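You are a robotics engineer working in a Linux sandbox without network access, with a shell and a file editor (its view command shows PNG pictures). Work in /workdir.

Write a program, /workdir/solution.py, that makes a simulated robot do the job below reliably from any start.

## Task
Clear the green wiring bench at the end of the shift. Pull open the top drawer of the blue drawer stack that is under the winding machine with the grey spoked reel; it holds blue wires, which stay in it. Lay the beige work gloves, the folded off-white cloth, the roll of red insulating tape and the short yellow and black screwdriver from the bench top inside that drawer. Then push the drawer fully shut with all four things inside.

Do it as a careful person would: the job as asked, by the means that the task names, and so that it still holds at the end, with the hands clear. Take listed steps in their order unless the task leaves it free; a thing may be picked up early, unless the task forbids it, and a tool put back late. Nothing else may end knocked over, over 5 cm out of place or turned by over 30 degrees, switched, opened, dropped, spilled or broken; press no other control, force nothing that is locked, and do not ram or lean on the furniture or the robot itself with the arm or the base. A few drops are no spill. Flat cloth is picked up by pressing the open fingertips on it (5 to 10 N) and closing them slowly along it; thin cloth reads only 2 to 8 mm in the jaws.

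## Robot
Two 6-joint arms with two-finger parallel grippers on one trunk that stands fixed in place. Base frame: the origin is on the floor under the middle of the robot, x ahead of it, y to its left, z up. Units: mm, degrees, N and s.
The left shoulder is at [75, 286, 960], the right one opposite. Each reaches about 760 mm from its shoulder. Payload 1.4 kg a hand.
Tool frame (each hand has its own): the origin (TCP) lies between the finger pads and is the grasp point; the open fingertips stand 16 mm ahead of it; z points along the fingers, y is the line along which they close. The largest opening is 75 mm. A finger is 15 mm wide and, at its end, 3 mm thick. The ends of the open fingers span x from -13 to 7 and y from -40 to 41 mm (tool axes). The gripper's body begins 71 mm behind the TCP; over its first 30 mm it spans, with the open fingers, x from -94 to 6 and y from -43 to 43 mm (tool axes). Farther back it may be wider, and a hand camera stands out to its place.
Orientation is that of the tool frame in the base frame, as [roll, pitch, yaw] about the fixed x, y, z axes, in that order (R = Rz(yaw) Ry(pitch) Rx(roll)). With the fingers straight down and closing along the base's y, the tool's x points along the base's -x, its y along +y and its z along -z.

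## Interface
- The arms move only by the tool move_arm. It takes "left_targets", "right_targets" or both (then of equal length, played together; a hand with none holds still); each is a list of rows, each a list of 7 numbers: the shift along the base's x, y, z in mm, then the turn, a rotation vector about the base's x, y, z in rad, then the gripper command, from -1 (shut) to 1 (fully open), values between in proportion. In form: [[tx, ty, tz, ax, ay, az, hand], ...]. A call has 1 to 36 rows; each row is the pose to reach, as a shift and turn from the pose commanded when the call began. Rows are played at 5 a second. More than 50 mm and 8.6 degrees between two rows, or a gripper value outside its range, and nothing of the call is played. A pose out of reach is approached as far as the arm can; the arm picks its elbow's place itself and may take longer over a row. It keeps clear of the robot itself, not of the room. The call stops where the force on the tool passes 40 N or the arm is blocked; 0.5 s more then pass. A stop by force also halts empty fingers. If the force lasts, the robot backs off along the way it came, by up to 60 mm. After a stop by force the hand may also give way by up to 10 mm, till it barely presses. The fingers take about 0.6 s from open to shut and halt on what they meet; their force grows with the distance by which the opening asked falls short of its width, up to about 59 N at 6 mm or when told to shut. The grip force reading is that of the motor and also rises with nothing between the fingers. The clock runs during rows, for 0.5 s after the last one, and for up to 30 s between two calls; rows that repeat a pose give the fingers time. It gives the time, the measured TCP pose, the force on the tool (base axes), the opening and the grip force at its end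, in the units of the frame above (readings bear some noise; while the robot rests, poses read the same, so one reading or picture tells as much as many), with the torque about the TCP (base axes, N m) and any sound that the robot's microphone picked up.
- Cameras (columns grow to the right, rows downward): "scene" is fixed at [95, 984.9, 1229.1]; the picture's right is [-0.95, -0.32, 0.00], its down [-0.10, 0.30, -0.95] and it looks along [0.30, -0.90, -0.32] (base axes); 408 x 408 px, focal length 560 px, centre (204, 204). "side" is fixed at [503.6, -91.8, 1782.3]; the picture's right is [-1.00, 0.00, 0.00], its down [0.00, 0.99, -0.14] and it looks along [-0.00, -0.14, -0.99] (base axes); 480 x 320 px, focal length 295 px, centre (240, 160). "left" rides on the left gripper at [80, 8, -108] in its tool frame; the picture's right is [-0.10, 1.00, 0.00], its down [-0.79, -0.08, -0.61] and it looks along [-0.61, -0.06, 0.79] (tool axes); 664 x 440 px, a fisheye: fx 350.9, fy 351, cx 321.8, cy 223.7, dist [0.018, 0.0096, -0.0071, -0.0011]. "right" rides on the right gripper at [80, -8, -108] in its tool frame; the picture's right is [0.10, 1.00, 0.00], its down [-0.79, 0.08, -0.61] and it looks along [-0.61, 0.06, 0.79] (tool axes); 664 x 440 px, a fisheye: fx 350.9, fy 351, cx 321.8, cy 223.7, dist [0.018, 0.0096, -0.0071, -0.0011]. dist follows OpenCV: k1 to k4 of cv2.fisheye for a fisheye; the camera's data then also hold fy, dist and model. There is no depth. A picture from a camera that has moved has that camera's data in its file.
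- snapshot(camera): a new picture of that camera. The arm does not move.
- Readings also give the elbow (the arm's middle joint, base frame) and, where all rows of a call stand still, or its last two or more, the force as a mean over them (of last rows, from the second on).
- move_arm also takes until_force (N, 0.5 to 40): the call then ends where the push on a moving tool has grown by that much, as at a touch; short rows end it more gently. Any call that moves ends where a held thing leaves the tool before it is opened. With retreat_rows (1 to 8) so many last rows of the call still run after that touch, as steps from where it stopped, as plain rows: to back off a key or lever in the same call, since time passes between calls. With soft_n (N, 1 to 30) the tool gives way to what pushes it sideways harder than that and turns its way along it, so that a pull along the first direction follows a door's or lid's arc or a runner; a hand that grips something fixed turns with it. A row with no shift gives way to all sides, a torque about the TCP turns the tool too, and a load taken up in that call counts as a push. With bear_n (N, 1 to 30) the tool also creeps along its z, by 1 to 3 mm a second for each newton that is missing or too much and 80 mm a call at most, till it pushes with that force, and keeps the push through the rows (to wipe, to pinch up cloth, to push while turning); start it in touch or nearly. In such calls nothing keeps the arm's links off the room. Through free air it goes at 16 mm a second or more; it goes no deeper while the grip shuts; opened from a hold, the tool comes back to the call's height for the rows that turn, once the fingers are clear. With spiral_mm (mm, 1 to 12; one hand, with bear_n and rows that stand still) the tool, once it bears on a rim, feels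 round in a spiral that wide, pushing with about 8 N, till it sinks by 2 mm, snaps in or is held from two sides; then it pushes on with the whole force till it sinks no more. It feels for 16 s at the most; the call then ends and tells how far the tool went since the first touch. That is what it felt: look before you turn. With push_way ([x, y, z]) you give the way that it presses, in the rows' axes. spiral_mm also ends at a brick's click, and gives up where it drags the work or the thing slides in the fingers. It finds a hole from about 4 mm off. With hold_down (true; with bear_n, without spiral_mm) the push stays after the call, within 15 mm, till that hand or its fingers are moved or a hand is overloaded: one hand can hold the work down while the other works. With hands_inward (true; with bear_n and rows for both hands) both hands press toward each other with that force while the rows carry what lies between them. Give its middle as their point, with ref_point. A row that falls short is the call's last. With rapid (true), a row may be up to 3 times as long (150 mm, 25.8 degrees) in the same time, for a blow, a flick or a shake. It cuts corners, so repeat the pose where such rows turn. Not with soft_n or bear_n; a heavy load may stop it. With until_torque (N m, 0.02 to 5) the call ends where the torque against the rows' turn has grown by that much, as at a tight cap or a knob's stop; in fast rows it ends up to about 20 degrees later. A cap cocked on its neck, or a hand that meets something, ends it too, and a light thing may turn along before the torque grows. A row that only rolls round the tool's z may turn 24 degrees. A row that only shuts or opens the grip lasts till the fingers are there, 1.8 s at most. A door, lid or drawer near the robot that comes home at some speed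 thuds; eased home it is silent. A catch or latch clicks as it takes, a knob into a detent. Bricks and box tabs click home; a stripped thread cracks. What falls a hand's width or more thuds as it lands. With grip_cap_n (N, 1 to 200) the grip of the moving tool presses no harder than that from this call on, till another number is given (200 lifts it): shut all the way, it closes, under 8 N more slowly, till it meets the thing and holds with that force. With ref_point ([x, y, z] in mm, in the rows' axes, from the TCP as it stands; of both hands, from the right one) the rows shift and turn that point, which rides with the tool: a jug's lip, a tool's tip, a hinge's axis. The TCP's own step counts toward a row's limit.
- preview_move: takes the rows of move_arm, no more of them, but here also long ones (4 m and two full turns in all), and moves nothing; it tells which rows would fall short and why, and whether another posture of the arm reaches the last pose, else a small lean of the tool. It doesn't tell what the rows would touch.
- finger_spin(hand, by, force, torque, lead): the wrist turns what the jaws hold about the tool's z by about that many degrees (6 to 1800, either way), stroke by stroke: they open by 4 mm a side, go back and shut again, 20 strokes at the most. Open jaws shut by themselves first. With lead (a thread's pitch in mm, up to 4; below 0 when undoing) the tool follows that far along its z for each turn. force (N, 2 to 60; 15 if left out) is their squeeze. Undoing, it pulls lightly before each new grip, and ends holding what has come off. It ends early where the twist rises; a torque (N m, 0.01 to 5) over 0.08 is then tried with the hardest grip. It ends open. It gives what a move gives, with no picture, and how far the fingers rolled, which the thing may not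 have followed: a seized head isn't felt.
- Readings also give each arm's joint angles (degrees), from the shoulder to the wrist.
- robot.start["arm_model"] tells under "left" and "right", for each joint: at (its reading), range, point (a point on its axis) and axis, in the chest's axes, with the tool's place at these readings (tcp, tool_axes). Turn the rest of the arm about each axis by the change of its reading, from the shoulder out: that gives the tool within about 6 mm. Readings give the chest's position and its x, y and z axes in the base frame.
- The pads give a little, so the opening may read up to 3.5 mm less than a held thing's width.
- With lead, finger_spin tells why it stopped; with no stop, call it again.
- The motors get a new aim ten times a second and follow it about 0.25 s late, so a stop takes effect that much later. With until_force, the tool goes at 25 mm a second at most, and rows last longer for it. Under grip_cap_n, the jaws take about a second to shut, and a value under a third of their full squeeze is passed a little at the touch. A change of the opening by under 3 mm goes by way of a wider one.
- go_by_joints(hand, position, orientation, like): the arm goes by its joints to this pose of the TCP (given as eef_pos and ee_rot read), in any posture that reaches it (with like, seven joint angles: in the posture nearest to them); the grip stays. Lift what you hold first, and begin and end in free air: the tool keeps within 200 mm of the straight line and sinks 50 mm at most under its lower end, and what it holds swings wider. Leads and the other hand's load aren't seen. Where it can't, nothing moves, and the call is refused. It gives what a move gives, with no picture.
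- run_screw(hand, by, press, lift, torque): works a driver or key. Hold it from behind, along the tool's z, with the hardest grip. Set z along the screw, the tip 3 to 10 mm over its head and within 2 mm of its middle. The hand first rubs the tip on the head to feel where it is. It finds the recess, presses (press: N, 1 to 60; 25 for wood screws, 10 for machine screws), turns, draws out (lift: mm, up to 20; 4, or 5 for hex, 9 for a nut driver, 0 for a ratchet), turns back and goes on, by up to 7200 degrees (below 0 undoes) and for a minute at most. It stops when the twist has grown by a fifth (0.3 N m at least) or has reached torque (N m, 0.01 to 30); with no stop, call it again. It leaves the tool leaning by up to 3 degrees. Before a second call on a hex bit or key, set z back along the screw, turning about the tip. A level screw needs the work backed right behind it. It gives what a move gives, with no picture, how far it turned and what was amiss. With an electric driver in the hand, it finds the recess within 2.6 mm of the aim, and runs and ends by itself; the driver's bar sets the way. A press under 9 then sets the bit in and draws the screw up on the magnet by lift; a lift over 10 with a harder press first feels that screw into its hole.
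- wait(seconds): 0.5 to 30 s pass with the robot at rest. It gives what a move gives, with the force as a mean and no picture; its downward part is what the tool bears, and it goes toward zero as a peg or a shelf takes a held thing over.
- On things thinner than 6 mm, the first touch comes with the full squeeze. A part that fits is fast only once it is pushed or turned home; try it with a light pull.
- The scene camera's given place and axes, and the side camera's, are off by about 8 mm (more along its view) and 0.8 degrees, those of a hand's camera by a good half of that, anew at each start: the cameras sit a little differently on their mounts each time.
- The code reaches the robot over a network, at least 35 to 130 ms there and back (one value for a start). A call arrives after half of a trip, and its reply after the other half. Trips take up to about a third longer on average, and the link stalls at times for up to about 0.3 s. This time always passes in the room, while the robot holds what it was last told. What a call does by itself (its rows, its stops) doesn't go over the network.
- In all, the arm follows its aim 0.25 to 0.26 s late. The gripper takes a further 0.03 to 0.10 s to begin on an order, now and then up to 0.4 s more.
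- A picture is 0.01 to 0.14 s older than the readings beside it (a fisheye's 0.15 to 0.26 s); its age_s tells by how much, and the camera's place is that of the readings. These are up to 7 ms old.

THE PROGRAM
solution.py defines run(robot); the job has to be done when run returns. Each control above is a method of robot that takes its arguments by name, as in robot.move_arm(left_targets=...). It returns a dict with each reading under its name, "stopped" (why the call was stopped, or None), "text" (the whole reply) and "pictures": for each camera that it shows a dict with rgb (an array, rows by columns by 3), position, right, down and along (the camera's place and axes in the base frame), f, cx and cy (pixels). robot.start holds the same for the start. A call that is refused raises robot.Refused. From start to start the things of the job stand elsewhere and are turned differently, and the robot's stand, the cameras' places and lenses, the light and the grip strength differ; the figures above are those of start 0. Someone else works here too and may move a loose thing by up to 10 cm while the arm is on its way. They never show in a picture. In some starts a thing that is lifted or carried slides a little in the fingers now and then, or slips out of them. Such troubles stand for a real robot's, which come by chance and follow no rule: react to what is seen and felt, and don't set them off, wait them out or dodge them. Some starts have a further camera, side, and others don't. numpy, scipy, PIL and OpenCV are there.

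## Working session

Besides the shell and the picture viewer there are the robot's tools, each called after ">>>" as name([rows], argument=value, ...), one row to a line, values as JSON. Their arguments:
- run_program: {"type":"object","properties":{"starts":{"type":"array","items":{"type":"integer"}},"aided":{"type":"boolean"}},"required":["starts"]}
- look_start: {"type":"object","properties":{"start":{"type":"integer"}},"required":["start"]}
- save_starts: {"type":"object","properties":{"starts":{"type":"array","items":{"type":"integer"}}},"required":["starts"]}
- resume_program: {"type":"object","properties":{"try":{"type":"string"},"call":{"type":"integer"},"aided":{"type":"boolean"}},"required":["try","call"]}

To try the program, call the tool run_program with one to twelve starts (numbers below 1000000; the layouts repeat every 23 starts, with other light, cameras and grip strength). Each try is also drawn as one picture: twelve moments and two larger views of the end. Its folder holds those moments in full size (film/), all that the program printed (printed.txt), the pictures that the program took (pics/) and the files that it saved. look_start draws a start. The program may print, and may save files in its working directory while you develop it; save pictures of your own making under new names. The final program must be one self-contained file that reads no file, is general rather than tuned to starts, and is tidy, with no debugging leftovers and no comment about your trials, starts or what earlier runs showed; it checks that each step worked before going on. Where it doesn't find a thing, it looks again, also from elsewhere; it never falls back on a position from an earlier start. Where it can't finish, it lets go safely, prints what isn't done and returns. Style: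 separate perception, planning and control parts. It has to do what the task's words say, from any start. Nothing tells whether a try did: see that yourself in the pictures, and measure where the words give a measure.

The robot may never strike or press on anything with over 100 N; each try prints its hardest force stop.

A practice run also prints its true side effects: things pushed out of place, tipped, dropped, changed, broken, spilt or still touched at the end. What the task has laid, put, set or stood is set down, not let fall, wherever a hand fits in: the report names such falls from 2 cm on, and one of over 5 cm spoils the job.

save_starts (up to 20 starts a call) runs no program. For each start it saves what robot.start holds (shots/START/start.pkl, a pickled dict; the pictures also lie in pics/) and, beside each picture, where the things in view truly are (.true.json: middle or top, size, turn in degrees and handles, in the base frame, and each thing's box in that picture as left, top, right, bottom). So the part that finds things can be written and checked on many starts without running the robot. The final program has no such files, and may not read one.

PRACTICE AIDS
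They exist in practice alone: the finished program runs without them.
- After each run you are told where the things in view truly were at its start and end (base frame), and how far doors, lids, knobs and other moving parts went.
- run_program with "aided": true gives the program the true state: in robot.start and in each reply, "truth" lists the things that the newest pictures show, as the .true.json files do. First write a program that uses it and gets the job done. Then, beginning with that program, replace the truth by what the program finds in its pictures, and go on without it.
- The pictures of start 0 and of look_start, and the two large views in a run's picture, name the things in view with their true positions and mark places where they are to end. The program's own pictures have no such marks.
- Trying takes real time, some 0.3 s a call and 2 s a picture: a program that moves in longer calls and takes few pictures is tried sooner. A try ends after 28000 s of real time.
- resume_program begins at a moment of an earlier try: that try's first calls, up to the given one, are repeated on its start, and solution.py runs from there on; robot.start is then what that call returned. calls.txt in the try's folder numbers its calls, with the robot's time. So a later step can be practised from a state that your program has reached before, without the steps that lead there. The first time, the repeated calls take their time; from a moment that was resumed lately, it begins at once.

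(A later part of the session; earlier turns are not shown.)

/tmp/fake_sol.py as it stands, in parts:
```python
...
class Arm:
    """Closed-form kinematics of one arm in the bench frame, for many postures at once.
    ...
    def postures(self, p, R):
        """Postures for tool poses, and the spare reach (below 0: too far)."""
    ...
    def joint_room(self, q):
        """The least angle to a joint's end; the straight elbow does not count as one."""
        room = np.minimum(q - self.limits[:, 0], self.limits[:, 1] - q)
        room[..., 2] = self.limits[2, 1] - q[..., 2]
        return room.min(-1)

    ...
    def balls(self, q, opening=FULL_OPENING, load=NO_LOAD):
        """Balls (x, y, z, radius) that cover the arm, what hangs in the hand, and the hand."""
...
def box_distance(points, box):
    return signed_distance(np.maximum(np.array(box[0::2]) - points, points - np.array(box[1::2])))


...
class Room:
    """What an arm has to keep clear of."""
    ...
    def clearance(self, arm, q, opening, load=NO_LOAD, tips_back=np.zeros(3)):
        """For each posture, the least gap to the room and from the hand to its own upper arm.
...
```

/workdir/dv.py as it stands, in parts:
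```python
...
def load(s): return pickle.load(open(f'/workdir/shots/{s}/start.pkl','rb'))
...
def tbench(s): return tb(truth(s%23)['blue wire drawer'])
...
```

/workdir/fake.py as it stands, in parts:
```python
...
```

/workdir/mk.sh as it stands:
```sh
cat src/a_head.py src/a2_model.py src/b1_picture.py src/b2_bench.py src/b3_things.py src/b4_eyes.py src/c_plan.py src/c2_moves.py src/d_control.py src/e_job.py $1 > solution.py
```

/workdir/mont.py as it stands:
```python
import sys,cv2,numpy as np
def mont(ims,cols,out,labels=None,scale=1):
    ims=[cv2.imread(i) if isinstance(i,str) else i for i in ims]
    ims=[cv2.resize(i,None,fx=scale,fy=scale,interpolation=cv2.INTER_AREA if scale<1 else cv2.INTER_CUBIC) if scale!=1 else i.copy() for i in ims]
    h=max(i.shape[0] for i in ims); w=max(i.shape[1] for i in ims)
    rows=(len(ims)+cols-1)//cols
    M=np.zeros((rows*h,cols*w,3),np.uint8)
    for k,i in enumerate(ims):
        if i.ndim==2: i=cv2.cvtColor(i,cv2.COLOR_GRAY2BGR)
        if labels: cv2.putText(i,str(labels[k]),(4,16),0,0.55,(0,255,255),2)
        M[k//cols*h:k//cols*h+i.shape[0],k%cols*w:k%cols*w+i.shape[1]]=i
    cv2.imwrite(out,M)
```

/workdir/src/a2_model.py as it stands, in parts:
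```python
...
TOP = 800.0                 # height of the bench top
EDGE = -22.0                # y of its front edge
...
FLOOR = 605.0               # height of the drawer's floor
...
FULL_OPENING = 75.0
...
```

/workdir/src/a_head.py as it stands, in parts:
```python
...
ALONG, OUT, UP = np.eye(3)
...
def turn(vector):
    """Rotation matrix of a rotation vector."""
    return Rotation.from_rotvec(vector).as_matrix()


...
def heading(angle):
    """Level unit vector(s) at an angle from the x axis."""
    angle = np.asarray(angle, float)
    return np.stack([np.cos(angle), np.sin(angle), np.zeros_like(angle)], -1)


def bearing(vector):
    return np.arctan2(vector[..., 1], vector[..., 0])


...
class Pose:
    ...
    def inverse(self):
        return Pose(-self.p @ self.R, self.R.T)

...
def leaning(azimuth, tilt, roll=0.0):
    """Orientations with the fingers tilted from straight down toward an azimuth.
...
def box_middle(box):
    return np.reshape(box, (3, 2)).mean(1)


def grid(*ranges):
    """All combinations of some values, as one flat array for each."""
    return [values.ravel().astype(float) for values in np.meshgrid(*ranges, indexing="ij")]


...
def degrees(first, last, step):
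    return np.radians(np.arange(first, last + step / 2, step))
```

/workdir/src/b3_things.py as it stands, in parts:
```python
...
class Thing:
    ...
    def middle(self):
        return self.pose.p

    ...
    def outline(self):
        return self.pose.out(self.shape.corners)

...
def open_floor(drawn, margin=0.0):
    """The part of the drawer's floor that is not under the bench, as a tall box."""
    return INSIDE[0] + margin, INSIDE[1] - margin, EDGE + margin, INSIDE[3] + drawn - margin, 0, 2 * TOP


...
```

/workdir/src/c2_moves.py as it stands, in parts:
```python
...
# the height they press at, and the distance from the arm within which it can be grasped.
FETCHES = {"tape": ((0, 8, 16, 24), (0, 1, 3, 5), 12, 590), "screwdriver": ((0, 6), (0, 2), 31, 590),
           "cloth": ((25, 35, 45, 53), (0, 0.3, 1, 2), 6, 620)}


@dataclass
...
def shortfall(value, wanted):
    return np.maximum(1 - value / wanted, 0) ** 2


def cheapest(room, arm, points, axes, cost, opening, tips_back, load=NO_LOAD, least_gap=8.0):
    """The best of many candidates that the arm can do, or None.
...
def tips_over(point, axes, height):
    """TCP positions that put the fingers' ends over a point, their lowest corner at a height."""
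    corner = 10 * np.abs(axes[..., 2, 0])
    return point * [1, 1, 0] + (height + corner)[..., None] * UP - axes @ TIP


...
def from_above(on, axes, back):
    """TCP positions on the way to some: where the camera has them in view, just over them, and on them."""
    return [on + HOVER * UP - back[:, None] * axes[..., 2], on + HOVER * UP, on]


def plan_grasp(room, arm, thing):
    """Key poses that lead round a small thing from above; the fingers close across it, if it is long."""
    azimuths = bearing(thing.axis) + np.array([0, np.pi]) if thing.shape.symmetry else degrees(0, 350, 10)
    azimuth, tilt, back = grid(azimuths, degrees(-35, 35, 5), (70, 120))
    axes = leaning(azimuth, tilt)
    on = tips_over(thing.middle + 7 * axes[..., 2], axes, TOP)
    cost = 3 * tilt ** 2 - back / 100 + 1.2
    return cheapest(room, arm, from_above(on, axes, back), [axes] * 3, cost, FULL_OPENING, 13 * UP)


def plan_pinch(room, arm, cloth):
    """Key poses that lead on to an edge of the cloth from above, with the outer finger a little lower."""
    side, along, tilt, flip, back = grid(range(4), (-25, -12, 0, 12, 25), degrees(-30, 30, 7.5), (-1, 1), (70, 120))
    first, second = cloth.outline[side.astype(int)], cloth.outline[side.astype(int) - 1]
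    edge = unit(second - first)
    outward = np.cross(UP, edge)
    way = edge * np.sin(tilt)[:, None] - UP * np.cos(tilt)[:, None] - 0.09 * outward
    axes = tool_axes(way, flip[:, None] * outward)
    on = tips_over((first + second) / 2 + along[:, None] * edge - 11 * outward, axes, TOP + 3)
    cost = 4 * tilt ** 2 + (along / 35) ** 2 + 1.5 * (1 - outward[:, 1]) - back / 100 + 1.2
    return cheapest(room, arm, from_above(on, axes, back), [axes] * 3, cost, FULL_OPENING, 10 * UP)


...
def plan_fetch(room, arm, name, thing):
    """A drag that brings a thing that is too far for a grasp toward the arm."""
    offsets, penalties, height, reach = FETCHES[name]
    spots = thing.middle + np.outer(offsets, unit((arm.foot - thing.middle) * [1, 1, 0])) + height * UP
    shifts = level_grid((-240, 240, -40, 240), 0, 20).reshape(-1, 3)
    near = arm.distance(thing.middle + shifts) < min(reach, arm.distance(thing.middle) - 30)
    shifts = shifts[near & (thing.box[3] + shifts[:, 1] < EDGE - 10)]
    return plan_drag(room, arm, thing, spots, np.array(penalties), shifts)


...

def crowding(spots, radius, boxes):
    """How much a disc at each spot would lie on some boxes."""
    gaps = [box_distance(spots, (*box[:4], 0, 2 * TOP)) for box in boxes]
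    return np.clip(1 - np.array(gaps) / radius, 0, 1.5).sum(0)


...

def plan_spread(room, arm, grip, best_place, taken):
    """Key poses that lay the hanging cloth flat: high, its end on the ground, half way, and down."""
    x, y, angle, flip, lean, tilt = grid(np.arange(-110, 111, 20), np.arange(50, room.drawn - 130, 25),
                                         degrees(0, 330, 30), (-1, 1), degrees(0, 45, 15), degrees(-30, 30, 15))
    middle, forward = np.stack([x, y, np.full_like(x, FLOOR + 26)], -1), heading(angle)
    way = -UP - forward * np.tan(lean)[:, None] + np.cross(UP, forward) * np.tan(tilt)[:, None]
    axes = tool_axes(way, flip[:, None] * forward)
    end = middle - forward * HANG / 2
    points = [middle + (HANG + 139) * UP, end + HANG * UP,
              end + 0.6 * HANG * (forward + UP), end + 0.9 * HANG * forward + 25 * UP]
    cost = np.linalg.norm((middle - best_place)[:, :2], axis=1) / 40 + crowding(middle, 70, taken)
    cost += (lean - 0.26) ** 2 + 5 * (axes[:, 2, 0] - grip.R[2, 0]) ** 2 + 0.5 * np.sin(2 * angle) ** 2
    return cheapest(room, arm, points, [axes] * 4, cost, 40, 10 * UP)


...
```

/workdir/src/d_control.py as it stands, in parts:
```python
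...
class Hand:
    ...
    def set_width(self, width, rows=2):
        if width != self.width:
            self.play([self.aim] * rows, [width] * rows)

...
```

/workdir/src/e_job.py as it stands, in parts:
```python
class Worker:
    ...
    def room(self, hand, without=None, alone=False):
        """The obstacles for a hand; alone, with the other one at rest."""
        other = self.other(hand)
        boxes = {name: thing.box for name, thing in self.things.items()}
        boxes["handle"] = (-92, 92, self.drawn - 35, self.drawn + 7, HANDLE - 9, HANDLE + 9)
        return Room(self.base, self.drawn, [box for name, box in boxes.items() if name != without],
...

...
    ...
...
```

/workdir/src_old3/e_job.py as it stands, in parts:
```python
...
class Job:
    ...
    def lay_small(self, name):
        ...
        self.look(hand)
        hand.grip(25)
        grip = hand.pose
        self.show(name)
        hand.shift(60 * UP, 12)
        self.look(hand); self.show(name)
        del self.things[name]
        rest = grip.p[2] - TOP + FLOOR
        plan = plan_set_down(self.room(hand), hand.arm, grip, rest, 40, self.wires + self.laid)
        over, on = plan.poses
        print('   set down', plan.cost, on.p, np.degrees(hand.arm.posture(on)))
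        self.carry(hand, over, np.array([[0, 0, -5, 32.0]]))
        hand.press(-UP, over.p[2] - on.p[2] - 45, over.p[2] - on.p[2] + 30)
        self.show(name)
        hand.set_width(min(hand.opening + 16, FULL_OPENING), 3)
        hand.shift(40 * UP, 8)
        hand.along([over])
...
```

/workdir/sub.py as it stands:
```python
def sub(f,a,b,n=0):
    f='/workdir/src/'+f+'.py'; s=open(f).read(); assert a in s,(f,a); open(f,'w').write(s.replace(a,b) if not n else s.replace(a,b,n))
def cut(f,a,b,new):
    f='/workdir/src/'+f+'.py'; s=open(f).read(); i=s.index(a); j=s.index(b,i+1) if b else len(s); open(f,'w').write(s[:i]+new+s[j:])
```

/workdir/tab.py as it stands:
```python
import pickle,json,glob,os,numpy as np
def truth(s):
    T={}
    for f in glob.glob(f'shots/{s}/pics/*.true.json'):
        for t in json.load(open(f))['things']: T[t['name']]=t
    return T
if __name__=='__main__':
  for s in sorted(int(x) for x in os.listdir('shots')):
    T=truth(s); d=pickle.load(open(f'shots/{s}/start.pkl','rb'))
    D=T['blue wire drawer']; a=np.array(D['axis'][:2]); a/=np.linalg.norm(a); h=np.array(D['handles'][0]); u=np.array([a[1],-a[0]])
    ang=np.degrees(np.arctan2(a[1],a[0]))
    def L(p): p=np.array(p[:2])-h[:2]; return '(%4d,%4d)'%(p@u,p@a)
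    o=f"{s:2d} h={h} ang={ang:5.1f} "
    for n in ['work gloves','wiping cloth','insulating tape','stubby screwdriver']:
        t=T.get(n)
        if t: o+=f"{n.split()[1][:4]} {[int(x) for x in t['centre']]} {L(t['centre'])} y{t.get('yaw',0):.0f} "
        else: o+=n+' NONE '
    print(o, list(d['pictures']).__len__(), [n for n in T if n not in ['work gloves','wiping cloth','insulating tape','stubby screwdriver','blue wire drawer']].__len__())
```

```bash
        boxes = {name: thing.box for name, thing in self.things.items()}
        boxes["handle"] = (-92, 92, self.drawn - 35, self.drawn + 7, HANDLE - 9, HANDLE + 9)
        return Room(self.base, self.drawn, [box for name, box in boxes.items() if name != without],
                    other.arm.balls(REST[other.side] if alone else other.posture))

    def choose(self, planner, without=None, hands=None):
        """The hand with the best plan and its key poses, or two Nones. The other hand goes to rest."""
        plans = [(hand, planner(self.room(hand, without, alone=True), hand)) for hand in hands or self.hands]
        plans = [(hand, plan) for hand, plan in plans if plan]
        if not plans:
            return None, None
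        hand, plan = min(plans, key=lambda pair: pair[1].cost + 0.5 * (pair[0] is not self.working))
        self.rest(self.other(hand))
        self.working = hand
        return hand, plan.poses

    def rest(self, hand):
        if travel(hand.posture, REST[hand.side]) > 60:
            self.working = hand
            self.go(hand, hand.arm.pose(REST[hand.side]))

    def go(self, hand, *poses):
        """Go through free air by way of some poses."""
        room, route = self.room(hand), [hand.posture]
        for pose in poses:
            leg = find_route(room, hand.arm, route[-1], hand.arm.posture(pose), hand.opening, hand.load)
            if leg is None:
                raise Setback(f"there is no free way for the {hand.side} arm")
            route += leg[1:]
        hand.follow(route)

    def back_off(self):
        """Set down whatever the working hand holds, and draw it back."""
        hand = self.working
        if hand.held in THINGS:
            hand.shift(hand.press(-UP, 7, hand.pose.p[2] - FLOOR, give=8) * UP)
        hand.let_go(max(hand.opening + 14, 36))
        if self.room(hand).clearance(hand.arm, hand.arm.posture(hand.pose), hand.opening) < 25:
            hand.along([hand.pose.backed(45)], 10)

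    def look(self, hand, drawer_doubt=5.0):
        """Take a picture with a hand's camera, and mend by it the hand's pose and how far the drawer is out."""
        picture = self.eyes.hand_picture(hand.side, self.eyes.shoot(hand.side), hand.pose, hand.opening, hand.doubt)
        move, fits = align([picture], borders_of(bench_bodies(self.drawn)), bench_solids(self.drawn),
                           (0, drawer_doubt * (self.drawn > 0), 0))
        picture.fits = fits
        if fits.sum() < 20:
            picture.error = np.zeros(6)
        else:
            hand.mend(picture.error, 0.3)
            self.drawn += move[1]
        return picture

    def sight(self, picture, names):
        """Note where a picture shows some things on the bench. Returns the names of those that it shows."""
        found = []
        for name in names:
            others = [thing.box for other, thing in self.things.items() if other == "gloves" != name]
            thing = find_thing(picture, name, bench_solids(self.drawn) + others)
            if thing:
                self.things[name] = thing
                found.append(name)
        return found

    def view(self, area, height, used=None, hands=None, near=None):
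        """A picture of a level area, taken away from the used places; its own is added to them."""
        used = [] if used is None else used
        hand, poses = self.choose(lambda room, hand: plan_view(
            room, hand.arm, area, height, hand.posture if near is None else near, used), hands=hands)
        if not hand:
            raise Setback("no hand can get a view")
        used.append(poses[0].p)
        self.go(hand, poses[0])
        hand.set_width(FULL_OPENING)
        return self.look(hand)

    def search_bench(self, name):
        """Look for a thing where it last was and then all over the bench, twice. Returns whether it was found."""
        last, used = self.things.pop(name, None), []
        areas = [box_round(last.middle[None], 130)] if last else []
        for area in areas + 2 * BENCH_AREAS:
            picture = self.view(area, TOP, used)
            if name in self.sight(picture, [other for other in THINGS if other not in self.laid]):
                return True
        return False

    def search_drawer(self, name, views):
        """A box round a thing in the drawer, or None if a number of views do not show it."""
        used = []
        for _ in range(views):
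            box = find_in_drawer(self.view(open_floor(self.drawn, 30), FLOOR, used), name, self.drawn)
            if box:
                return box
        return None


# =============================================================================
# The job
# =============================================================================

class Job(Worker):
    def do(self):
        """Do the job. Returns what is not done."""
        if not self.attempt(self.open_drawer, 4):
            return ["the drawer is not open, and nothing is laid in it"]
        for name in THINGS:
            if name not in self.things:
                self.attempt(self.search_bench, 2, name)
        for name in 2 * THINGS:     # one thing may be in the way of another
            if name not in self.laid:
                self.attempt(self.put_away, 8, name)
        missing = [f"not in the drawer: the {name}" for name in THINGS if name not in self.laid]
        if missing or not self.attempt(self.shut_drawer, 4):
            missing.append("the drawer is not shut")
        for hand in self.hands:
            self.attempt(self.rest, 2, hand)
        return missing

    def attempt(self, step, tries, *arguments):
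        """Do a step, again after each setback. Returns whether it was done."""
        for _ in range(tries):
            try:
                step(*arguments)
                return True
            except Failure as failure:
                print(failure)
                return False
            except (Setback, self.robot.Refused) as setback:
                print(setback)
                with contextlib.suppress(Setback):
                    self.back_off()
        return False

    # ---- the drawer

    def take_handle(self, goals):
        """Grip the handle so as to move it to the first of some goals that can be reached."""
        for goal in goals:
            hand, poses = self.choose(lambda room, hand: plan_drawer(room, hand.arm, goal), "handle")
            if hand:
                break
        else:
            raise Failure("the drawer's handle is out of reach")
        planned = self.drawn
        self.go(hand, poses[0])
        hand.set_width(handle_opening(hand.aim))
        self.look(hand)
        hand.settle(poses[0].shifted((self.drawn - planned) * OUT))
        self.look(hand)
        on = poses[1].shifted((self.drawn - planned) * OUT)
        hand.along([on], 8)
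        hand.settle(on)
        hand.grip("handle", 30)
        hand.aim = on
        return hand, poses[2:-1]

    @contextlib.contextmanager
    def moving_drawer(self, hand):
        """Keep track of the drawer while a hand moves it, and let go of the handle at the end."""
        lead = hand.pose.p[1] - self.drawn
        try:
            yield
        finally:
            self.drawn = max(hand.pose.p[1] - lead, 0.1)
        hand.let_go(handle_opening(hand.aim))
        hand.along([hand.aim.backed(45)], 15)

    def open_drawer(self):
        if self.drawn < PULLS[-1] - 25:
            hand, poses = self.take_handle(PULLS)
            with self.moving_drawer(hand):
                hand.along(poses, 14)
                hand.settle(poses[-1], 4, 1)
            self.look(hand, 10)
        wires = self.search_drawer("wires", 3)
        if self.drawn < PULLS[-1] - 25 or not wires:
            raise Setback("the drawer with the blue wires is not open")
        self.laid["wires"] = wires

    def shut_drawer(self):
        hand, poses = self.take_handle([0])
        with self.moving_drawer(hand):
            hand.along([pose for pose in poses if pose.p[1] > 40] + [poses[-1].shifted(min(self.drawn, 40) * OUT)], 14)
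            home = hand.press(-OUT, 16, 70, give=8, step=4)
            hand.shift(home / 2 * OUT)
        self.drawn = 0.1
        self.look(hand, 12)
        if not home or self.drawn > 5:
            raise Setback("the drawer is not fully shut")
        self.drawn = 0.0

    # ---- the things

    def put_away(self, name):
        """Take a thing from the bench, lay it in the drawer, and see that it is there."""
        if name in self.suspects:
            self.suspects.remove(name)
            box = self.search_drawer(name, 1)
            if box:
                self.things.pop(name, None)
                self.laid[name] = box
                return
            self.things.pop(name, None)
        if name not in self.things and not self.search_bench(name):
            raise Failure(f"the {name} was not found")
        box = {"gloves": self.lay_gloves, "cloth": self.lay_cloth}.get(name, self.lay_small)(name)
        if not (find_in_drawer(self.look(self.working), name, self.drawn) or self.search_drawer(name, 2)):
            raise Setback(f"the {name} does not show in the drawer")
        self.laid[name] = box

    suspects = set()

    def lifted(self, name):
        """Note that a thing has left the bench: if it gets lost now, it may be anywhere."""
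        del self.things[name]
        self.suspects.add(name)

    def close_in(self, hand, name, far, over):
        """Come to the pose over a thing, following the thing as it is seen."""
        planned = self.things[name]
        self.go(hand, far)
        for _ in range(2):
            if not self.sight(self.look(hand), [name]):
                self.search_bench(name)
                raise Setback(f"the {name} is not where it was")
            goal = self.things[name].follow(planned, over)
            distance, angle = goal.gap(over)
            if distance > 25 or angle > 0.3:
                raise Setback(f"the {name} has moved")
            hand.along([goal])
            hand.settle(goal)

    def drag(self, name, planner):
        """Slide a thing over the bench with the shut fingers, and look where it has got to."""
        hand, poses = self.choose(planner, name)
        if not hand:
            raise Failure(f"the {name} is out of reach")
        far, over, on, end, _ = poses
        hand.set_width(0)
        self.close_in(hand, name, far, over)
        hand.press(-UP, HOVER - 14, HOVER + 30)
        hand.shift(end.p - on.p, 8)
        self.things[name] = replace(self.things[name], pose=self.things[name].pose.shifted(end.p - on.p))
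        hand.shift(60 * UP)
        self.search_bench(name)

    def reach(self, name, planner):
        """The hand and the key poses that take a thing from above; it is dragged nearer if need be."""
        for _ in range(4):
            if name not in self.things:
                raise Setback(f"the {name} is not where it was")
            thing = self.things[name]
            hand, poses = self.choose(lambda room, hand: planner(room, hand.arm, thing), name)
            if hand:
                return hand, poses
            self.drag(name, lambda room, hand: plan_fetch(room, hand.arm, name, thing))
        raise Failure(f"the {name} is out of reach")

    def come_down(self, hand, name, poses):
        """Bring the open fingers down on the bench at a thing. Returns how far they are pressed."""
        far, over, on = poses
        hand.set_width(FULL_OPENING)
        self.close_in(hand, name, far, over)
        pressed = hand.press(-UP, HOVER - 14, HOVER + 25)
        if hand.pose.p[2] > on.p[2] + 11:
            raise Setback(f"the fingers did not get down at the {name}")
        return pressed

    def carry(self, hand, goal):
        """Take what is held to a pose over the drawer, keeping over the bench or the drawer."""
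        height = TOP + 40 - min(hand.load[:, 2] - hand.load[:, 3])
        corner = np.array([np.clip(hand.pose.p[0], -170, 170), EDGE - 30, height])
        plan = plan_passage(self.room(hand), hand.arm, hand.posture, hand.arm.posture(goal), corner,
                            hand.opening, hand.load)
        self.go(hand, *(plan.poses if plan else []), goal)
        self.look(hand)
        hand.settle(goal, 4, 1)

    def lay_gloves(self, name):
        def planner(room, hand):
            return plan_gloves(room, hand.arm, self.things[name], self.laid["wires"])

        hand, poses = self.choose(planner, name)
        if hand:
            picture = self.view(self.things[name].box, TOP, hands=[hand], near=hand.arm.posture(poses[0]))
            if not self.sight(picture, [name]) and not self.search_bench(name):
                raise Failure("the gloves were not found")
        gloves = self.things[name]
        if overhang(gloves)[1] < EDGE + 7:
            self.drag(name, lambda room, hand: plan_nudge(room, hand.arm, gloves))
            raise Setback("the gloves had to be drawn to the edge")
        hand, poses = self.choose(planner, name)
        if not hand:
            raise Failure("the gloves are out of reach")
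        before, on, lifted, along, out, hanging, down, back, clear = poses
        self.go(hand, before)
        hand.set_width(62)
        if not still_there(self.look(hand), gloves, bench_solids(self.drawn)):
            raise Setback("the gloves have moved")
        hand.settle(before)
        hand.press(unit(on.p - before.p), 28, 70)
        hand.settle(Pose(np.array([on.p[0], hand.pose.p[1] + 3, on.p[2]]), on.R))
        hand.grip(name, 200)
        self.lifted(name)
        hand.along([hand.aim.shifted(25 * UP), lifted], 10)
        hand.along([along, out, hanging.shifted(20 * UP + 25 * OUT)], 16)
        hand.along([hanging.shifted(20 * UP), hanging.shifted(-5 * UP)], 7)
        start, parts = hand.aim, np.linspace(0, 1, 15)[1:]
        hand.held = None
        hand.play([start.toward(down, part).shifted(12 * np.sin(np.pi * part) * OUT) for part in parts],
                  list(30 + 36 * parts))
        hand.along([back], 5)
        hand.along([clear])
        x = down.p[0] - on.p[0] + gloves.middle[0]
        return x - 135, x + 130, down.p[1] - 110, down.p[1] + 40, FLOOR, FLOOR + 26

    def lay_cloth(self, name):
        hand, poses = self.reach(name, plan_pinch)
        self.shift = self.come_down(hand, name, poses)
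        hand.shift(-6 * UP, 5)
        hand.grip(name, 200, rows=12)
        grip, hand.load = hand.pose, np.array([[0, 0, -30, 45.0], [0, 0, -80, 45]])
        self.lifted(name)
        hand.along([hand.aim.shifted(shift) for shift in (40 * UP, 110 * UP + 10 * OUT, 160 * UP + 50 * OUT)], 12)
        on_gloves = box_middle(self.laid.get("gloves", (80, 80, 50, 50, 0, 0)))
        taken = [box for other, box in self.laid.items() if other != "gloves"]
        plan = plan_spread(self.room(hand), hand.arm, grip, on_gloves, taken)
        if not plan:
            raise Setback("there is no place for the cloth")
        high, touching, half, down = plan.poses
        self.carry(hand, high)
        hand.along([touching], 15)
        hand.along([half, down], 10)
        hand.let_go(40)
        forward = unit((down.p - touching.p) * [1, 1, 0])
        hand.along([hand.aim.shifted(40 * UP + 10 * forward), half.shifted(130 * UP)], 15)
        return box_round((touching.p + down.p)[None] / 2, 70)

    def lay_small(self, name):
        hand, poses = self.reach(name, plan_grasp)
        hand.shift(self.come_down(hand, name, poses) * UP + 2 * UP)
        hand.grip(name, 25)
        grip, hand.load = hand.pose, np.array([[0, 0, -5, 32.0]])
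        outline = self.things[name].outline - self.things[name].middle
        self.lifted(name)
        hand.shift(60 * UP, 12)
        plan = plan_set_down(self.room(hand), hand.arm, grip, np.vstack([outline, -outline]), self.laid.values())
        if not plan:
            raise Setback(f"there is no place for the {name}")
        over, on = plan.poses
        self.carry(hand, over)
        depth = over.p[2] - on.p[2]
        hand.shift(hand.press(-UP, depth - 65, depth + 30, give=8) * 0.7 * UP)
        hand.let_go(hand.opening + 16)
        hand.shift(40 * UP, 8)
        hand.along([over])
        return box_round(on.p + outline @ (on.R @ grip.R.T).T)


def run(robot):
    try:
        missing = Job(robot).do()
    except Failure as failure:
        missing = [str(failure)]
    print("Not done: " + "; ".join(missing) if missing else "The bench is cleared and the drawer is shut.")
EOF
python - <<'EOF'
from sub import *
sub('a_head','import itertools','import contextlib\nimport itertools')
sub('a2_model','NO_LOAD =','REST = {"left": np.radians([75, 105, 100, 80, 0, 0]), "right": np.radians([-75, 105, 100, 80, 0, 0])}\nNO_LOAD =')
EOF
cat > src/x_dev.py <<'EOF'


import pickle, time, traceback
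np.set_printoptions(precision=1, suppress=True, linewidth=220)
REC=[]
def T(truth,name):
    for t in truth or []:
        if name in t['name'] and 'centre' in t: return t
def true_base(truth):
    D=T(truth,'drawer'); a=unit(D['axis']); h=np.array(D['handles'][0])-a*D['now']; h[2]=0
    return Pose(h,np.array([[a[1],-a[0],0],a,UP]).T).inverse()
def tplace(t,B,n):
    c=B.out(t['centre'])
    if n=='screwdriver': ax=unit((c-B.out(t['handles'][0]))*[1,1,0]); return np.r_[(c-22*ax)[:2],bearing(ax)]
    if n=='cloth': o=B.out(t['corners']); return np.r_[c[:2],bearing(o[1]-o[0])]
    return np.r_[c[:2],bearing(B.R@heading(np.radians(t['yaw']))) if n=='gloves' else 0]
class Spy:
    """logs calls and records pictures"""
    def __init__(s,robot):
        s.r=robot; s.start=robot.start; s.Refused=robot.Refused; s.last=robot.start; s.n=0; s.job=None
        s.truth={}; s.keep(robot.start); s.base=true_base(s.truth.values()) if T(s.truth.values(),'drawer') else None
    def keep(s,r):
        for t in r.get('truth') or []:
            if 'centre' in t: s.truth[t['name']]=t
    def move_arm(s,**k):
        r=s.r.move_arm(**k); s.last=r; s.n+=1; s.keep(r)
        side='left' if 'left_targets' in k else 'right'; B=s.job.base
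        rows=k[side+'_targets']; p=B@read_tool(r,side)
        F=np.array(r.get(side+'_mean force',r[side+'_ft_force']))
        ex=[a+':'+str(b)[:60] for a,b in r.items() if not a.startswith(('left_','right_','chest')) and a not in ('text','truth','pictures','clock','stopped','stops so far') and "allow" not in a and "stopped" not in a]
        print(f"{'!' if r['stopped'] or ex else ' '} #{s.n} {r['clock']:.0f}s {side[0]} n{len(rows)} d={B.R@rows[-1][:3]} p={p.p} F={B.R@F} o={r[side+'_opening']} g={r[side+'_grasp_force']:.0f}",(r["stopped"] or "")[:90],*ex)
        return r
    def snapshot(s,camera):
        r=s.r.snapshot(camera=camera); s.n+=1; s.keep(r); s.shot=r
        return r
    def __getattr__(s,k): return getattr(s.r,k)
def show(spy,name):
    t=T(spy.truth.values(),name); B=spy.base
    if not t or not B: return ''
    if name=='cloth': return f"true {B.out(t['centre'])} top {t['top_z']} open {t['lies_open']}"
    return f"true {B.out(t['centre'])} tilt {t['tilt']} {t['foot_top_z']}"
def wrapm(cls,name,after=None,before=None):
    f=getattr(cls,name)
    def g(self,*a,**k):
        if before: before(self,*a,**k)
        r=f(self,*a,**k)
        if after: after(self,r,*a,**k)
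        return r
    setattr(cls,name,g)
def _look_before(self,hand,*a): self._pre=(hand.pose,hand.doubt,self.drawn)
def _look(self,p,hand,*a):
    spy=self.robot; D=T(spy.truth.values(),'drawer')
    REC.append(dict(n=spy.n,cam=hand.side,pic=spy.shot['pictures'][hand.side],truth=list(spy.truth.values()),tool=self._pre[0],doubt=self._pre[1],drawn=self._pre[2],opening=hand.opening,things={k:(t.pose.p,t.pose.R) for k,t in self.things.items()},error=p.error,held=hand.held))
    REC[-1]['tool']=(self._pre[0].p,self._pre[0].R)
    print(f"  look {len(REC)-1} #{spy.n} {hand.side[0]} at {hand.pose.p.round()} fits {p.fits} d {np.degrees(p.error[:3])} {p.error[3:]} sum {np.degrees(hand.error[:3])} {hand.error[3:]} drawn {self.drawn:.1f}",D['now'] if D else '')
def _sight(self,found,p,names):
    spy=self.robot; out=''
    for n in found:
        th=self.things[n]; me=np.r_[th.middle[:2],bearing(th.axis)]; out+=f' {n} ({me[0]:.0f} {me[1]:.0f} {np.degrees(me[2]):.0f})'
        t=T(spy.truth.values(),n)
        if t and spy.base: e=me-tplace(t,spy.base,n); out+=' e(%.0f %.0f %.0f)'%(e[0],e[1],np.degrees(wrap(e[2],th.shape.symmetry or 1e-9)))
    print('    sight',out,'' if len(names)>1 or found else 'NOT '+names[0])
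wrapm(Worker,'look',_look,_look_before); wrapm(Worker,'sight',_sight)
wrapm(Hand,'press',lambda s,r,*a,**k:print('    press',np.array(s.trails)[-7:],'%.1f'%r,s.pose.p))
wrapm(Hand,'grip',lambda s,r,n,*a,**k:print('    grip',n,s.opening))
wrapm(Job,'put_away',lambda s,r,n:print('   laid',n,np.round(s.laid[n][:4]),show(s.robot,n)),lambda s,n:print('==',n,'#%d'%s.robot.n,s.robot.last['clock']))
for _n in ('open_drawer','shut_drawer','drag','search_bench','search_drawer'): wrapm(Job,_n,None,lambda s,*a,_n=_n:print('--',_n,*a[:1],'#%d'%s.robot.n))
def _logf(name,fmt):
    f=globals()[name]
    def g(*a,**k):
        DBG.clear(); r=f(*a,**k); fmt(r,*a); return r
    globals()[name]=g
_logf('find_in_drawer',lambda r,*a:print('    in drawer',DBG,r and np.round(r[:4])))
_logf('still_there',lambda r,*a:print('    still',r,np.round(100*DBG[-1]).astype(int)))
for _n in ('plan_drawer','plan_gloves','plan_grasp','plan_pinch','plan_drag','plan_set_down','plan_spread'):
    _logf(_n,lambda r,room,arm,*a,_n=_n:r and print('   ',_n,'%.1f'%r.cost,r.poses[-1].p.round(),np.degrees(arm.posture(r.poses[-1])).round()))
_init=Worker.__init__
def _init2(self,robot):
    robot.job=self; _init(self,robot); print('base',self.base.p,np.degrees(bearing(self.base.R[:,0])).round(1),robot.base and robot.base.p)
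Worker.__init__=_init2
_run=run
def run(robot):
    spy=Spy(robot)
    try: _run(spy); print('clock',spy.last['clock'],'calls',spy.n)
    finally: pickle.dump(REC,open('rec.pkl','wb'))
EOF
cat > fake.py <<'EOF'
"""kinematic stand-in for the robot and the cameras, to try the planning offline"""
import sys,pickle,copy,types,os
os.system('sh mk.sh src/x_dev.py; cp solution.py /tmp/fake_sol.py') if len(sys.argv)<4 else 0
exec(open('/tmp/fake_sol.py').read())
from tab import truth
class Fake:
    class Refused(Exception): pass
    def __init__(s,n):
        s.start=pickle.load(open(f'shots/{n}/start.pkl','rb')); s.start['truth']=list(truth(n).values())
        s.r={k:v for k,v in s.start.items() if k.startswith(('left_','right_','clock'))}; s.r['stopped']=None
    def move_arm(s,**k):
        side='left' if 'left_targets' in k else 'right'; rows=np.array(k[side+'_targets'])
        assert len(rows)<=36 and np.linalg.norm(np.diff(np.vstack([np.zeros(7),rows])[:,:3],axis=0),axis=1).max()<=50
        Rs=Rotation.from_rotvec(np.vstack([np.zeros(7),rows])[:,3:6]); assert (Rs[1:]*Rs[:-1].inv()).magnitude().max()<0.15
        P=read_tool(s.r,side); row=rows[-1].copy()
        s.r=dict(s.r); s.r[side+'_eef_pos']=P.p+row[:3]; s.r[side+'_ee_rot']=Rotation.from_matrix(turn(row[3:6])@P.R).as_euler('xyz',degrees=True)
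        s.r[side+'_opening']=max((row[6]+1)*37.5,W[0]); s.r['clock']+=len(rows)*.2+.5
        return s.r
W=[0]; PL={}; MOD=eval(sys.argv[2]) if len(sys.argv)>2 else {}
Eyes.__init__=lambda s,r:None
def fb(s):
    B=s.robot.base; PL.clear()
    for n in THINGS: PL[n]=tplace(T(s.robot.truth.values(),n),B,n)+MOD.get(n,0)
    return B,s.robot.start
Worker.find_base=fb
Worker.look=lambda s,h,*a:None
def sight(s,p,names):
    for n in names: s.things[n]=Thing(level_pose([*PL[n][:2],TOP],PL[n][2]),SHAPES[n][0])
    return list(names)
Worker.sight=sight
still_there=lambda *a:True
find_in_drawer=lambda p,n,d:(-142,142,d-212,d-106,FLOOR,611)
def press(s,way,free,most,**k):
    d=most-25 if way[2]<-.9 else free+25
    if way[2]<-.9 and s.held: d=most-30
    s.shift(d*way); s.shift(5*way); return 5.0
Hand.press=press
_g=Hand.grip
def grip(s,n,*a,**k): W[0]=np.mean(GRIPS[n]); _g(s,n,*a,**k); W[0]=W[0]
Hand.grip=grip
_l=Hand.let_go
def lg(s,w): W[0]=0; _l(s,w)
Hand.let_go=lg
_sb=Job.search_bench
def sb(s,n):
    if n in s.things: PL[n][:2]=s.things[n].middle[:2]; print('   now at',PL[n])
    return _sb(s,n)
Job.search_bench=sb
if __name__=='__main__':
    import io
    for n in eval(sys.argv[1]):
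        f=io.StringIO(); t0=time.time(); W[0]=0; Job.suspects=set()
        with contextlib.redirect_stdout(f):
            try: spy=Spy(Fake(n)); _run(spy); print('clock %.0f'%spy.last['clock'])
            except Exception as e: print('   ERR',repr(e),traceback.format_exc().splitlines()[-6:-1])
        open(f'/tmp/fake{n}.txt','w').write(f.getvalue())
        L=[l.strip() for l in f.getvalue().splitlines() if not l.startswith(('  #','==','--','base','    grip','   laid'))]
        print(n,'%.0fs'%(time.time()-t0),' | '.join(l.split(' [')[0].replace('plan_','')+(' ['+l.split(' [')[1] if l.startswith(('plan_set','plan_spr','now')) else '') for l in L),flush=True)
EOF
python fake.py "[0]"
```

```text
0 10s drawer 0.4 | gloves 1.1 | gloves 1.1 | pinch 1.8 | spread 2.3 [-36.  75. 656.] | drag 3.4 | now at [-86.6 -79.7   0. ] | grasp 0.8 | set_down 3.0 [-105.  120.  624.] | grasp 0.3 | set_down 7.7 [-120.  135.  624.] | drawer 0.4 | The bench is cleared and the drawer is shut. | clock 195
```

```bash
cd /workdir; (python fake.py "range(1,23,2)" "{}" x > /tmp/a.txt & python fake.py "range(2,23,2)" "{}" x > /tmp/b.txt; wait); sort -n /tmp/a.txt /tmp/b.txt | sed 's/The bench is cleared and the drawer is shut./OK/; s/\. / /g; s/  */ /g; s/set_down/sd/g; s/drawer/dr/g; s/gloves/gl/g' | cut -c1-420
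```

```text
1 8s dr 0.5 | dr 2.8 | gl 0.9 | gl 0.9 | pinch 1.9 | spread 1.4 [-16 75 656.] | drag 4.7 | now at [ -71.2 -100.7 0 ] | grasp 0.9 | sd 2.5 [-105 120 624.] | grasp 0.3 | sd 5.9 [-105 135 624.] | dr 0.5 | dr 2.8 | OK | clock 197
2 13s dr 4.8 | dr 5.0 | gl 2.8 | gl 2.8 | the cloth is out of reach | grasp 0.6 | sd 6.3 [-120 75 624.] | the screwdriver is out of reach | the cloth is out of reach | the screwdriver is out of reach | Not done: not in the dr: the cloth; not in the dr: the screwdriver; the dr is not shut | clock 94
3 14s dr 4.3 | gl 4.3 | gl 4.3 | pinch 2.2 | spread 1.1 [-16 75 656.] | grasp 0.8 | sd 2.8 [-105 120 624.] | grasp 0.3 | sd 4.9 [-30 150 624.] | dr 4.3 | OK | clock 184
4 11s dr 0.8 | dr 6.0 | gl 1.1 | gl 1.1 | pinch 1.8 | spread 1.4 [-16 75 656.] | grasp 0.9 | sd 2.5 [-105 120 624.] | grasp 0.4 | sd 5.4 [-120 90 624.] | dr 0.8 | dr 6.0 | OK | clock 178
5 12s dr 0.8 | dr 6.0 | gl 1.1 | gl 1.1 | pinch 1.8 | spread 1.4 [-16 75 656.] | drag 2.6 | now at [ -52.9 -122.6 0 ] | grasp 0.9 | sd 2.5 [-105 120 624.] | grasp 0.4 | sd 5.7 [-90 120 624.] | dr 0.8 | dr 6.0 | OK | clock 197
6 10s dr 0.3 | dr 3.5 | gl 0.9 | gl 0.9 | pinch 2.1 | spread 3.0 [-36 100 656.] | drag 12.8 | now at [-118 -94.6 0 ] | grasp 0.9 | sd 3.1 [-105 120 624.] | grasp 0.4 | sd 7.8 [-120 90 624.] | dr 0.3 | dr 3.5 | OK | clock 198
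7 12s dr 0.8 | dr 6.0 | gl 1.1 | gl 1.1 | pinch 1.8 | spread 1.4 [-16 75 656.] | drag 1.9 | now at [-40.9 -85.6 0 ] | grasp 0.8 | sd 2.7 [-105 120 624.] | grasp 1.6 | sd 5.3 [-30 150 624.] | dr 0.8 | dr 6.0 | OK | clock 197
8 14s dr 4.2 | gl 4.2 | gl 4.2 | pinch 2.1 | spread 1.2 [-16 50 656.] | grasp 0.6 | sd 2.8 [-105 120 624.] | grasp 0.7 | sd 3.8 [-30 150 624.] | dr 4.2 | OK | clock 201
9 13s dr 0.3 | dr 3.5 | gl 0.9 | gl 0.9 | pinch 2.1 | spread 3.1 [-36 100 656.] | drag 6.2 | now at [-117.6 -99 0 ] | grasp 1.0 | sd 3.1 [-105 120 624.] | grasp 0.3 | sd 8.5 [-120 225 624.] | dr 0.3 | dr 3.5 | OK | clock 200
10 13s dr 0.8 | dr 6.0 | gl 1.1 | gl 1.1 | pinch 1.8 | spread 1.4 [-16 75 656.] | drag 1.6 | now at [ -86 -167.6 0 ] | grasp 1.3 | sd 2.7 [-105 120 624.] | grasp 0.3 | sd 5.7 [-90 120 624.] | dr 0.8 | dr 6.0 | OK | clock 199
11 13s dr 0.3 | dr 3.5 | gl 0.9 | gl 0.9 | pinch 2.7 | spread 3.0 [-36 100 656.] | drag 5.7 | now at [-114.7 -76.4 0 ] | grasp 0.8 | sd 3.1 [-105 120 624.] | grasp 0.3 | sd 7.9 [-120 225 624.] | dr 0.3 | dr 3.5 | OK | clock 200
12 227s dr 0.1 | gl 1.2 | gl 1.2 | pinch 1.9 | there is no place for the cloth | there is no free way for the right arm | there is no free way for the right arm | pinch 1.9 | there is no place for the cloth | there is no free way for the right arm | there is no free way for the right arm | pinch 1.9 | there is no place for the cloth | there is no free way for the right arm | drag 4.4 | there is no free way for the ri
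13 13s dr 0.8 | dr 6.0 | gl 1.1 | gl 1.1 | pinch 1.8 | spread 1.4 [-16 75 656.] | grasp 1.6 | sd 2.5 [-105 120 624.] | grasp 0.4 | sd 5.7 [-105 90 624.] | dr 0.8 | dr 6.0 | OK | clock 178
14 12s dr 0.8 | dr 5.9 | gl 1.1 | gl 1.1 | pinch 1.8 | spread 1.4 [-16 75 656.] | drag 2.2 | now at [ -43 -101.6 0 ] | grasp 0.9 | sd 2.5 [-105 120 624.] | grasp 0.4 | sd 5.5 [-75 105 624.] | dr 0.8 | dr 5.9 | OK | clock 199
15 26s dr 4.8 | dr 5.0 | gl 2.8 | gl 2.8 | the cloth is out of reach | grasp 0.8 | sd 4.9 [-135 75 624.] | drag 1.3 | now at [-464.5 -97.3 2.5] | grasp 1.7 | sd 7.9 [-15 135 624.] | drag 7.7 | now at [-420 -139 3.1] | pinch 3.4 | spread 6.2 [-30 121 656.] | dr 4.8 | dr 5.0 | OK | clock 215
16 10s dr 0.8 | dr 6.0 | gl 1.1 | gl 1.1 | pinch 1.8 | spread 1.4 [-16 75 656.] | grasp 1.3 | sd 2.5 [-105 120 624.] | grasp 0.3 | sd 5.5 [-90 105 624.] | dr 0.8 | dr 6.0 | OK | clock 180
17 15s dr 0.8 | dr 6.0 | gl 1.1 | gl 1.1 | pinch 1.8 | spread 1.4 [-16 75 656.] | drag 2.1 | now at [ -56.3 -124.8 0 ] | grasp 0.8 | sd 2.5 [-105 120 624.] | grasp 0.3 | sd 5.8 [-105 120 624.] | dr 0.8 | dr 6.0 | OK | clock 200
18 20s dr 4.8 | dr 5.0 | gl 2.8 | gl 2.8 | drag 7.8 | now at [-420 -139 3.1] | pinch 4.9 | spread 5.7 [-30 121 656.] | grasp 0.8 | sd 5.5 [-135 75 624.] | grasp 0.6 | sd 13.9 [-45 150 624.] | dr 4.8 | dr 5.0 | OK | clock 210
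19 12s dr 0.4 | gl 1.1 | gl 1.1 | pinch 1.8 | spread 2.4 [-36 75 656.] | drag 4.9 | now at [-78.5 -73 0 ] | grasp 0.9 | sd 3.0 [-105 120 624.] | grasp 0.6 | sd 7.0 [-120 90 624.] | dr 0.4 | OK | clock 192
20 8s dr 1.0 | dr 1.8 | gl 0.9 | gl 0.9 | pinch 2.9 | spread 0.8 [-16 75 656.] | drag 2.9 | now at [ -7.7 -98.4 0 ] | grasp 0.9 | sd 2.4 [-105 120 624.] | grasp 0.8 | sd 4.8 [-105 105 625.] | dr 1.0 | dr 1.8 | OK | clock 219
21 14s dr 0.8 | dr 6.0 | gl 1.1 | gl 1.1 | pinch 1.8 | spread 1.4 [-16 75 656.] | drag 2.8 | now at [ -56.7 -130.6 0 ] | grasp 0.9 | sd 2.5 [-105 120 624.] | grasp 0.5 | sd 5.2 [-120 90 625.] | dr 0.8 | dr 6.0 | OK | clock 198
22 12s dr 0.8 | dr 6.0 | gl 1.1 | gl 1.1 | pinch 1.8 | spread 1.4 [-16 75 656.] | grasp 0.8 | sd 2.5 [-105 120 624.] | grasp 0.3 | sd 5.5 [-90 105 624.] | dr 0.8 | dr 6.0 | OK | clock 183
```

```bash
cd /workdir; python - <<'EOF'
from sub import *
cut('c2_moves','def plan_grasp','def plan_pinch','''def plan_grasp(room, arm, thing):
    """Key poses that lead round a small thing from above; the fingers close across it, if it is long."""
    long = thing.shape.symmetry > 0
    azimuths = bearing(thing.axis) + np.array([0, np.pi]) if long else degrees(0, 350, 10)
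    azimuth, tilt, side, back = grid(azimuths, degrees(-35, 35, 5), degrees(-15, 15, 5) if long else [0], (70, 120))
    axes = turn(side[:, None] * heading(azimuth)) @ leaning(azimuth, tilt)
    opening = grasp_opening(thing)
    on = tips_over(thing.middle + 7 * axes[..., 2], axes, TOP + opening / 2 * np.abs(axes[:, 2, 1]))
    cost = 3 * (np.abs(tilt) - 0.3) ** 2 + 40 * side ** 2 - back / 100 + 1.2
    return cheapest(room, arm, from_above(on, axes, back), [axes] * 3, cost, opening, 13 * UP)


def grasp_opening(thing):
    return min(np.ptp(thing.shape.corners[:, 1]) + 24, FULL_OPENING)


''')
cut('c2_moves','def crowding','def plan_spread','''def crowding(spots, radius, laid):
    """How much a disc at each spot would lie on what is in the drawer."""
    return sum(SHUNNED[name] * np.clip(1 - box_distance(spots, (*box[:4], 0, 2 * TOP)) / radius, 0, 1.5)
               for name, box in laid.items())


def plan_set_down(room, arm, grip, outline, laid):
    """Key poses over and on a free spot of the drawer for a thing that was gripped at the pose grip.

    outline is the thing's, from the TCP.
    """
    x, y, spin, lean = grid(np.arange(-150, 151, 15), np.arange(30, room.drawn - 90, 15),
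                            degrees(0, 345, 15), degrees(-16, 16, 16))
    on = np.stack([x, y, grip.p[2] - TOP + FLOOR + 20 * np.abs(lean)], -1)
    spins = turn(spin[:, None] * UP)
    fingers = np.outer((-30, 0, 30), grip.R[:, 1])
    spots = on[:, None] + np.vstack([outline[::2], fingers]) @ np.swapaxes(spins, 1, 2)
    margin = -box_distance(spots, open_floor(room.drawn)).max(1)
    crowded = crowding(spots, 20, laid)
    cost = 2 * crowded.mean(1) + crowded.max(1) + 20 * shortfall(margin, 22) + 12 * lean ** 2
    axes = spins @ grip.R @ turn(lean[:, None] * OUT)
    return cheapest(room, arm, [on + (TOP + 55 - FLOOR) * UP, on], [axes] * 2, cost, FULL_OPENING, 10 * UP)


''')
sub('c2_moves','def plan_spread(room, arm, grip, best_place, taken):','def plan_spread(room, arm, grip, laid):')
sub('c2_moves','''    cost = np.linalg.norm((middle - best_place)[:, :2], axis=1) / 40 + crowding(middle, 70, taken)
''','''    cost = crowding(middle, 70, {name: box for name, box in laid.items() if name != "gloves"})
    if "gloves" in laid:    # on them it leaves most of the floor free
        cost += np.linalg.norm((middle - box_middle(laid["gloves"]))[:, :2], axis=1) / 40
''')
sub('c2_moves','np.arange(-110, 111, 20), np.arange(50, room.drawn - 130, 25)','np.arange(-130, 111, 20), np.arange(50, room.drawn - 120, 25)')
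sub('c2_moves','"screwdriver": ((0, 6), (0, 2), 31, 590)','"screwdriver": ((-42, -35), (0, 2), 2, 590)')
sub('c2_moves','''           "cloth": ((25, 35, 45, 53), (0, 0.3, 1, 2), 6, 620)}
''','''           "cloth": ((25, 35, 45, 53), (0, 0.3, 1, 2), 6, 620)}
SHUNNED = {"gloves": 0.5, "cloth": 0.8, "wires": 1.0, "tape": 3.0, "screwdriver": 3.0}      # as ground for others
''')
sub('c2_moves','(thing.box[3] + shifts[:, 1] < EDGE - 10)','(thing.middle[1] + shifts[:, 1] < EDGE - 40)')
sub('e_job','''        on_gloves = box_middle(self.laid.get("gloves", (80, 80, 50, 50, 0, 0)))
        taken = [box for other, box in self.laid.items() if other != "gloves"]
        plan = plan_spread(self.room(hand), hand.arm, grip, on_gloves, taken)''','''        plan = plan_spread(self.room(hand), hand.arm, grip, self.laid)''')
sub('e_job','self.laid.values())','self.laid)')
sub('e_job','''        hand.set_width(FULL_OPENING)
        self.close_in(hand, name, far, over)
        pressed''','''        hand.set_width(grasp_opening(self.things[name]))
        self.close_in(hand, name, far, over)
        pressed''')
sub('e_job','self.shift = self.come_down','self.come_down')
EOF
python fake.py "[2]" | cut -c1-500;  timeout 100 python fake.py "[12]" | cut -c1-500; grep -n "plan_\|^==" /tmp/fake12.txt | head -20
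```

```text
2 23s drawer 4.8 | drawer 5.0 | gloves 2.8 | gloves 2.8 | the cloth is out of reach | grasp 0.1 | set_down 3.1 [-105.   30.  630.] | grasp 0.8 | set_down 5.1 [-15. 135. 627.] | drag 7.7 | now at [-420.  -139.     3.1] | pinch 3.4 | spread 8.1 [-30. 121. 656.] | drawer 4.8 | drawer 5.0 | The bench is cleared and the drawer is shut. | clock 195
3:    plan_drawer 0.1 [  0. 417. 715.] [ 39.  34. 118.  -9. -65. -16.]
18:== gloves #11 25.500000000000004
19:    plan_gloves 1.2 [ 57. 139. 809.] [ -2.  38.  66.  30. -26. -54.]
21:    plan_gloves 1.2 [ 57. 139. 809.] [ -2.  38.  66.  30. -26. -54.]
37:== cloth #25 57.30000000000001
38:    plan_pinch 1.9 [-427. -244.  820.] [-15.  43.  61.  60.  10. -58.]
55:== cloth #39 87.70000000000005
60:== cloth #41 90.30000000000004
65:== cloth #43 92.90000000000003
69:    plan_pinch 1.9 [-427. -244.  820.] [-15.  43.  61.  60.  10. -58.]
85:== cloth #58 120.60000000000008
90:== cloth #60 123.20000000000007
95:== cloth #62 125.80000000000007
99:    plan_pinch 1.9 [-427. -244.  820.] [-15.  43.  61.  60.  10. -58.]
115:== cloth #77 153.50000000000006
120:== tape #79 156.10000000000005
122:    plan_drag 4.4 [-143.  -77.  884.] [16. 54. 84. 10. -3. 78.]
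127:== tape #82 159.60000000000005
129:    plan_drag 4.4 [-143.  -77.  884.] [16. 54. 84. 10. -3. 78.]
142:    plan_grasp 0.9 [-140.  -83.  817.] [19. 30. 39. 50. -2.  3.]
```

```bash
cd /workdir; cat > t19.py <<'EOF'
from dv import *
for s in (12,0,18):
    d=load(s); B=tbench(s).inverse(); arm=Arm(d,'right',B); oth=Arm(d,'left',B); dr=280 if s==18 else 380
    room=Room(B,dr,[(-92,92,dr-35,dr+7,690,708)],oth.balls(REST['left']))
    print(s,arm.foot,oth.foot,arm.links,arm.offset,arm.centre)
    az,tilt,roll=grid(degrees(0,345,15),degrees(0,50,5),degrees(0,345,15)); R=leaning(az,tilt,roll)
    for z in (656,624):
      for y in (40,80,120,160,200,240):
        row=''
        for x in (-150,-120,-90,-60,-30,0):
            q,sp=arm.postures(np.array([x,y,z],float),R); ok=(sp>6)&(arm.joint_room(q)>.05)
            g=np.full(len(R),-99.); 
            if ok.any(): g[ok]=room.clearance(arm,q[ok],75,tips_back=10*UP)
            ok&=g>10
            row+=' %2.0f/%2.0f'%(np.degrees(tilt[ok].min()),g.max()) if ok.any() else '   -  '
        print(z,'%3d'%y,row)
EOF
python t19.py
```

```text
12 [-659.8  176.   959.9] [-235.4  600.1  959.9] [264.  252.3  73.9] 20.014495147847285 [ -44.1   -0.  -166.3]
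656  40  10/17 25/14 30/36 35/39 40/41 45/26
656  80  10/17 15/17 10/35 20/56 25/54 35/47
656 120  10/17  5/17 10/35 15/59 25/60 35/54
656 160  10/17  5/16 10/36 15/57 25/60 35/54
656 200  10/17  5/16 10/35 15/59 25/57 35/53
656 240  10/17 10/17 10/33 20/51 30/50 35/47
624  40    -   30/10 30/21 40/19 45/17   -  
624  80    -   30/10 15/21 30/21 40/19   -  
624 120    -   15/11 10/21 25/21 40/19   -  
624 160    -   10/11 10/21 25/21 40/19   -  
624 200    -   15/11 10/21 25/21 40/19   -  
624 240    -   30/10 20/21 30/21 40/19   -  
0 [-609.4  176.9  960. ] [-185.   601.1  960. ] [264.  252.3  74.1] 19.948935207634477 [ -44.     0.  -166.3]
656  40   0/22 10/32 20/45 20/47 25/45 35/43
656  80   0/22  0/31  0/50  5/64 15/64 20/57
656 120   0/22  0/30  0/51  5/68 10/71 20/68
656 160   0/22  0/29  0/47  5/65 10/68 20/68
656 200   0/22  0/28  0/47  5/66 10/68 20/65
656 240   0/22  0/30  5/50  5/62 15/57 20/57
624  40    -   20/18 20/33 25/29 30/29 40/21
624  80    -    0/22  0/33 10/33 15/33 35/33
624 120    -    0/22  0/33  5/33 15/33 35/33
624 160    -    0/22  0/33  5/33 10/33 25/33
624 200    -    0/22  0/33  5/33 10/33 35/33
624 240    -   10/21 15/33 15/33 20/29 35/29
18 [-489.9  470.7  960. ] [110.1 470.9 960. ] [264.  252.3  74.1] 20.026234398108887 [ -44.    -0.  -166.3]
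656  40  10/25 15/41 20/39 25/44 25/44 35/45
656  80   5/29  5/35 10/36 10/40 15/44 25/52
656 120   0/24  0/19  5/25  5/37 10/51 15/51
656 160   0/18  5/11  5/17  0/31  5/36 10/31
656 200    -    0/20  0/23  5/22 10/19 15/14
656 240    -     -     -     -     -     -  
624  40    -   25/21 25/29 30/29 40/29   -  
624  80  20/10  5/26 10/23 15/27 30/28 40/29
624 120    -    5/15  5/23  5/21 15/22 25/33
624 160    -     -    5/11  5/21 15/26 20/18
624 200    -     -     -     -     -     -  
624 240    -     -     -     -     -     -  
```

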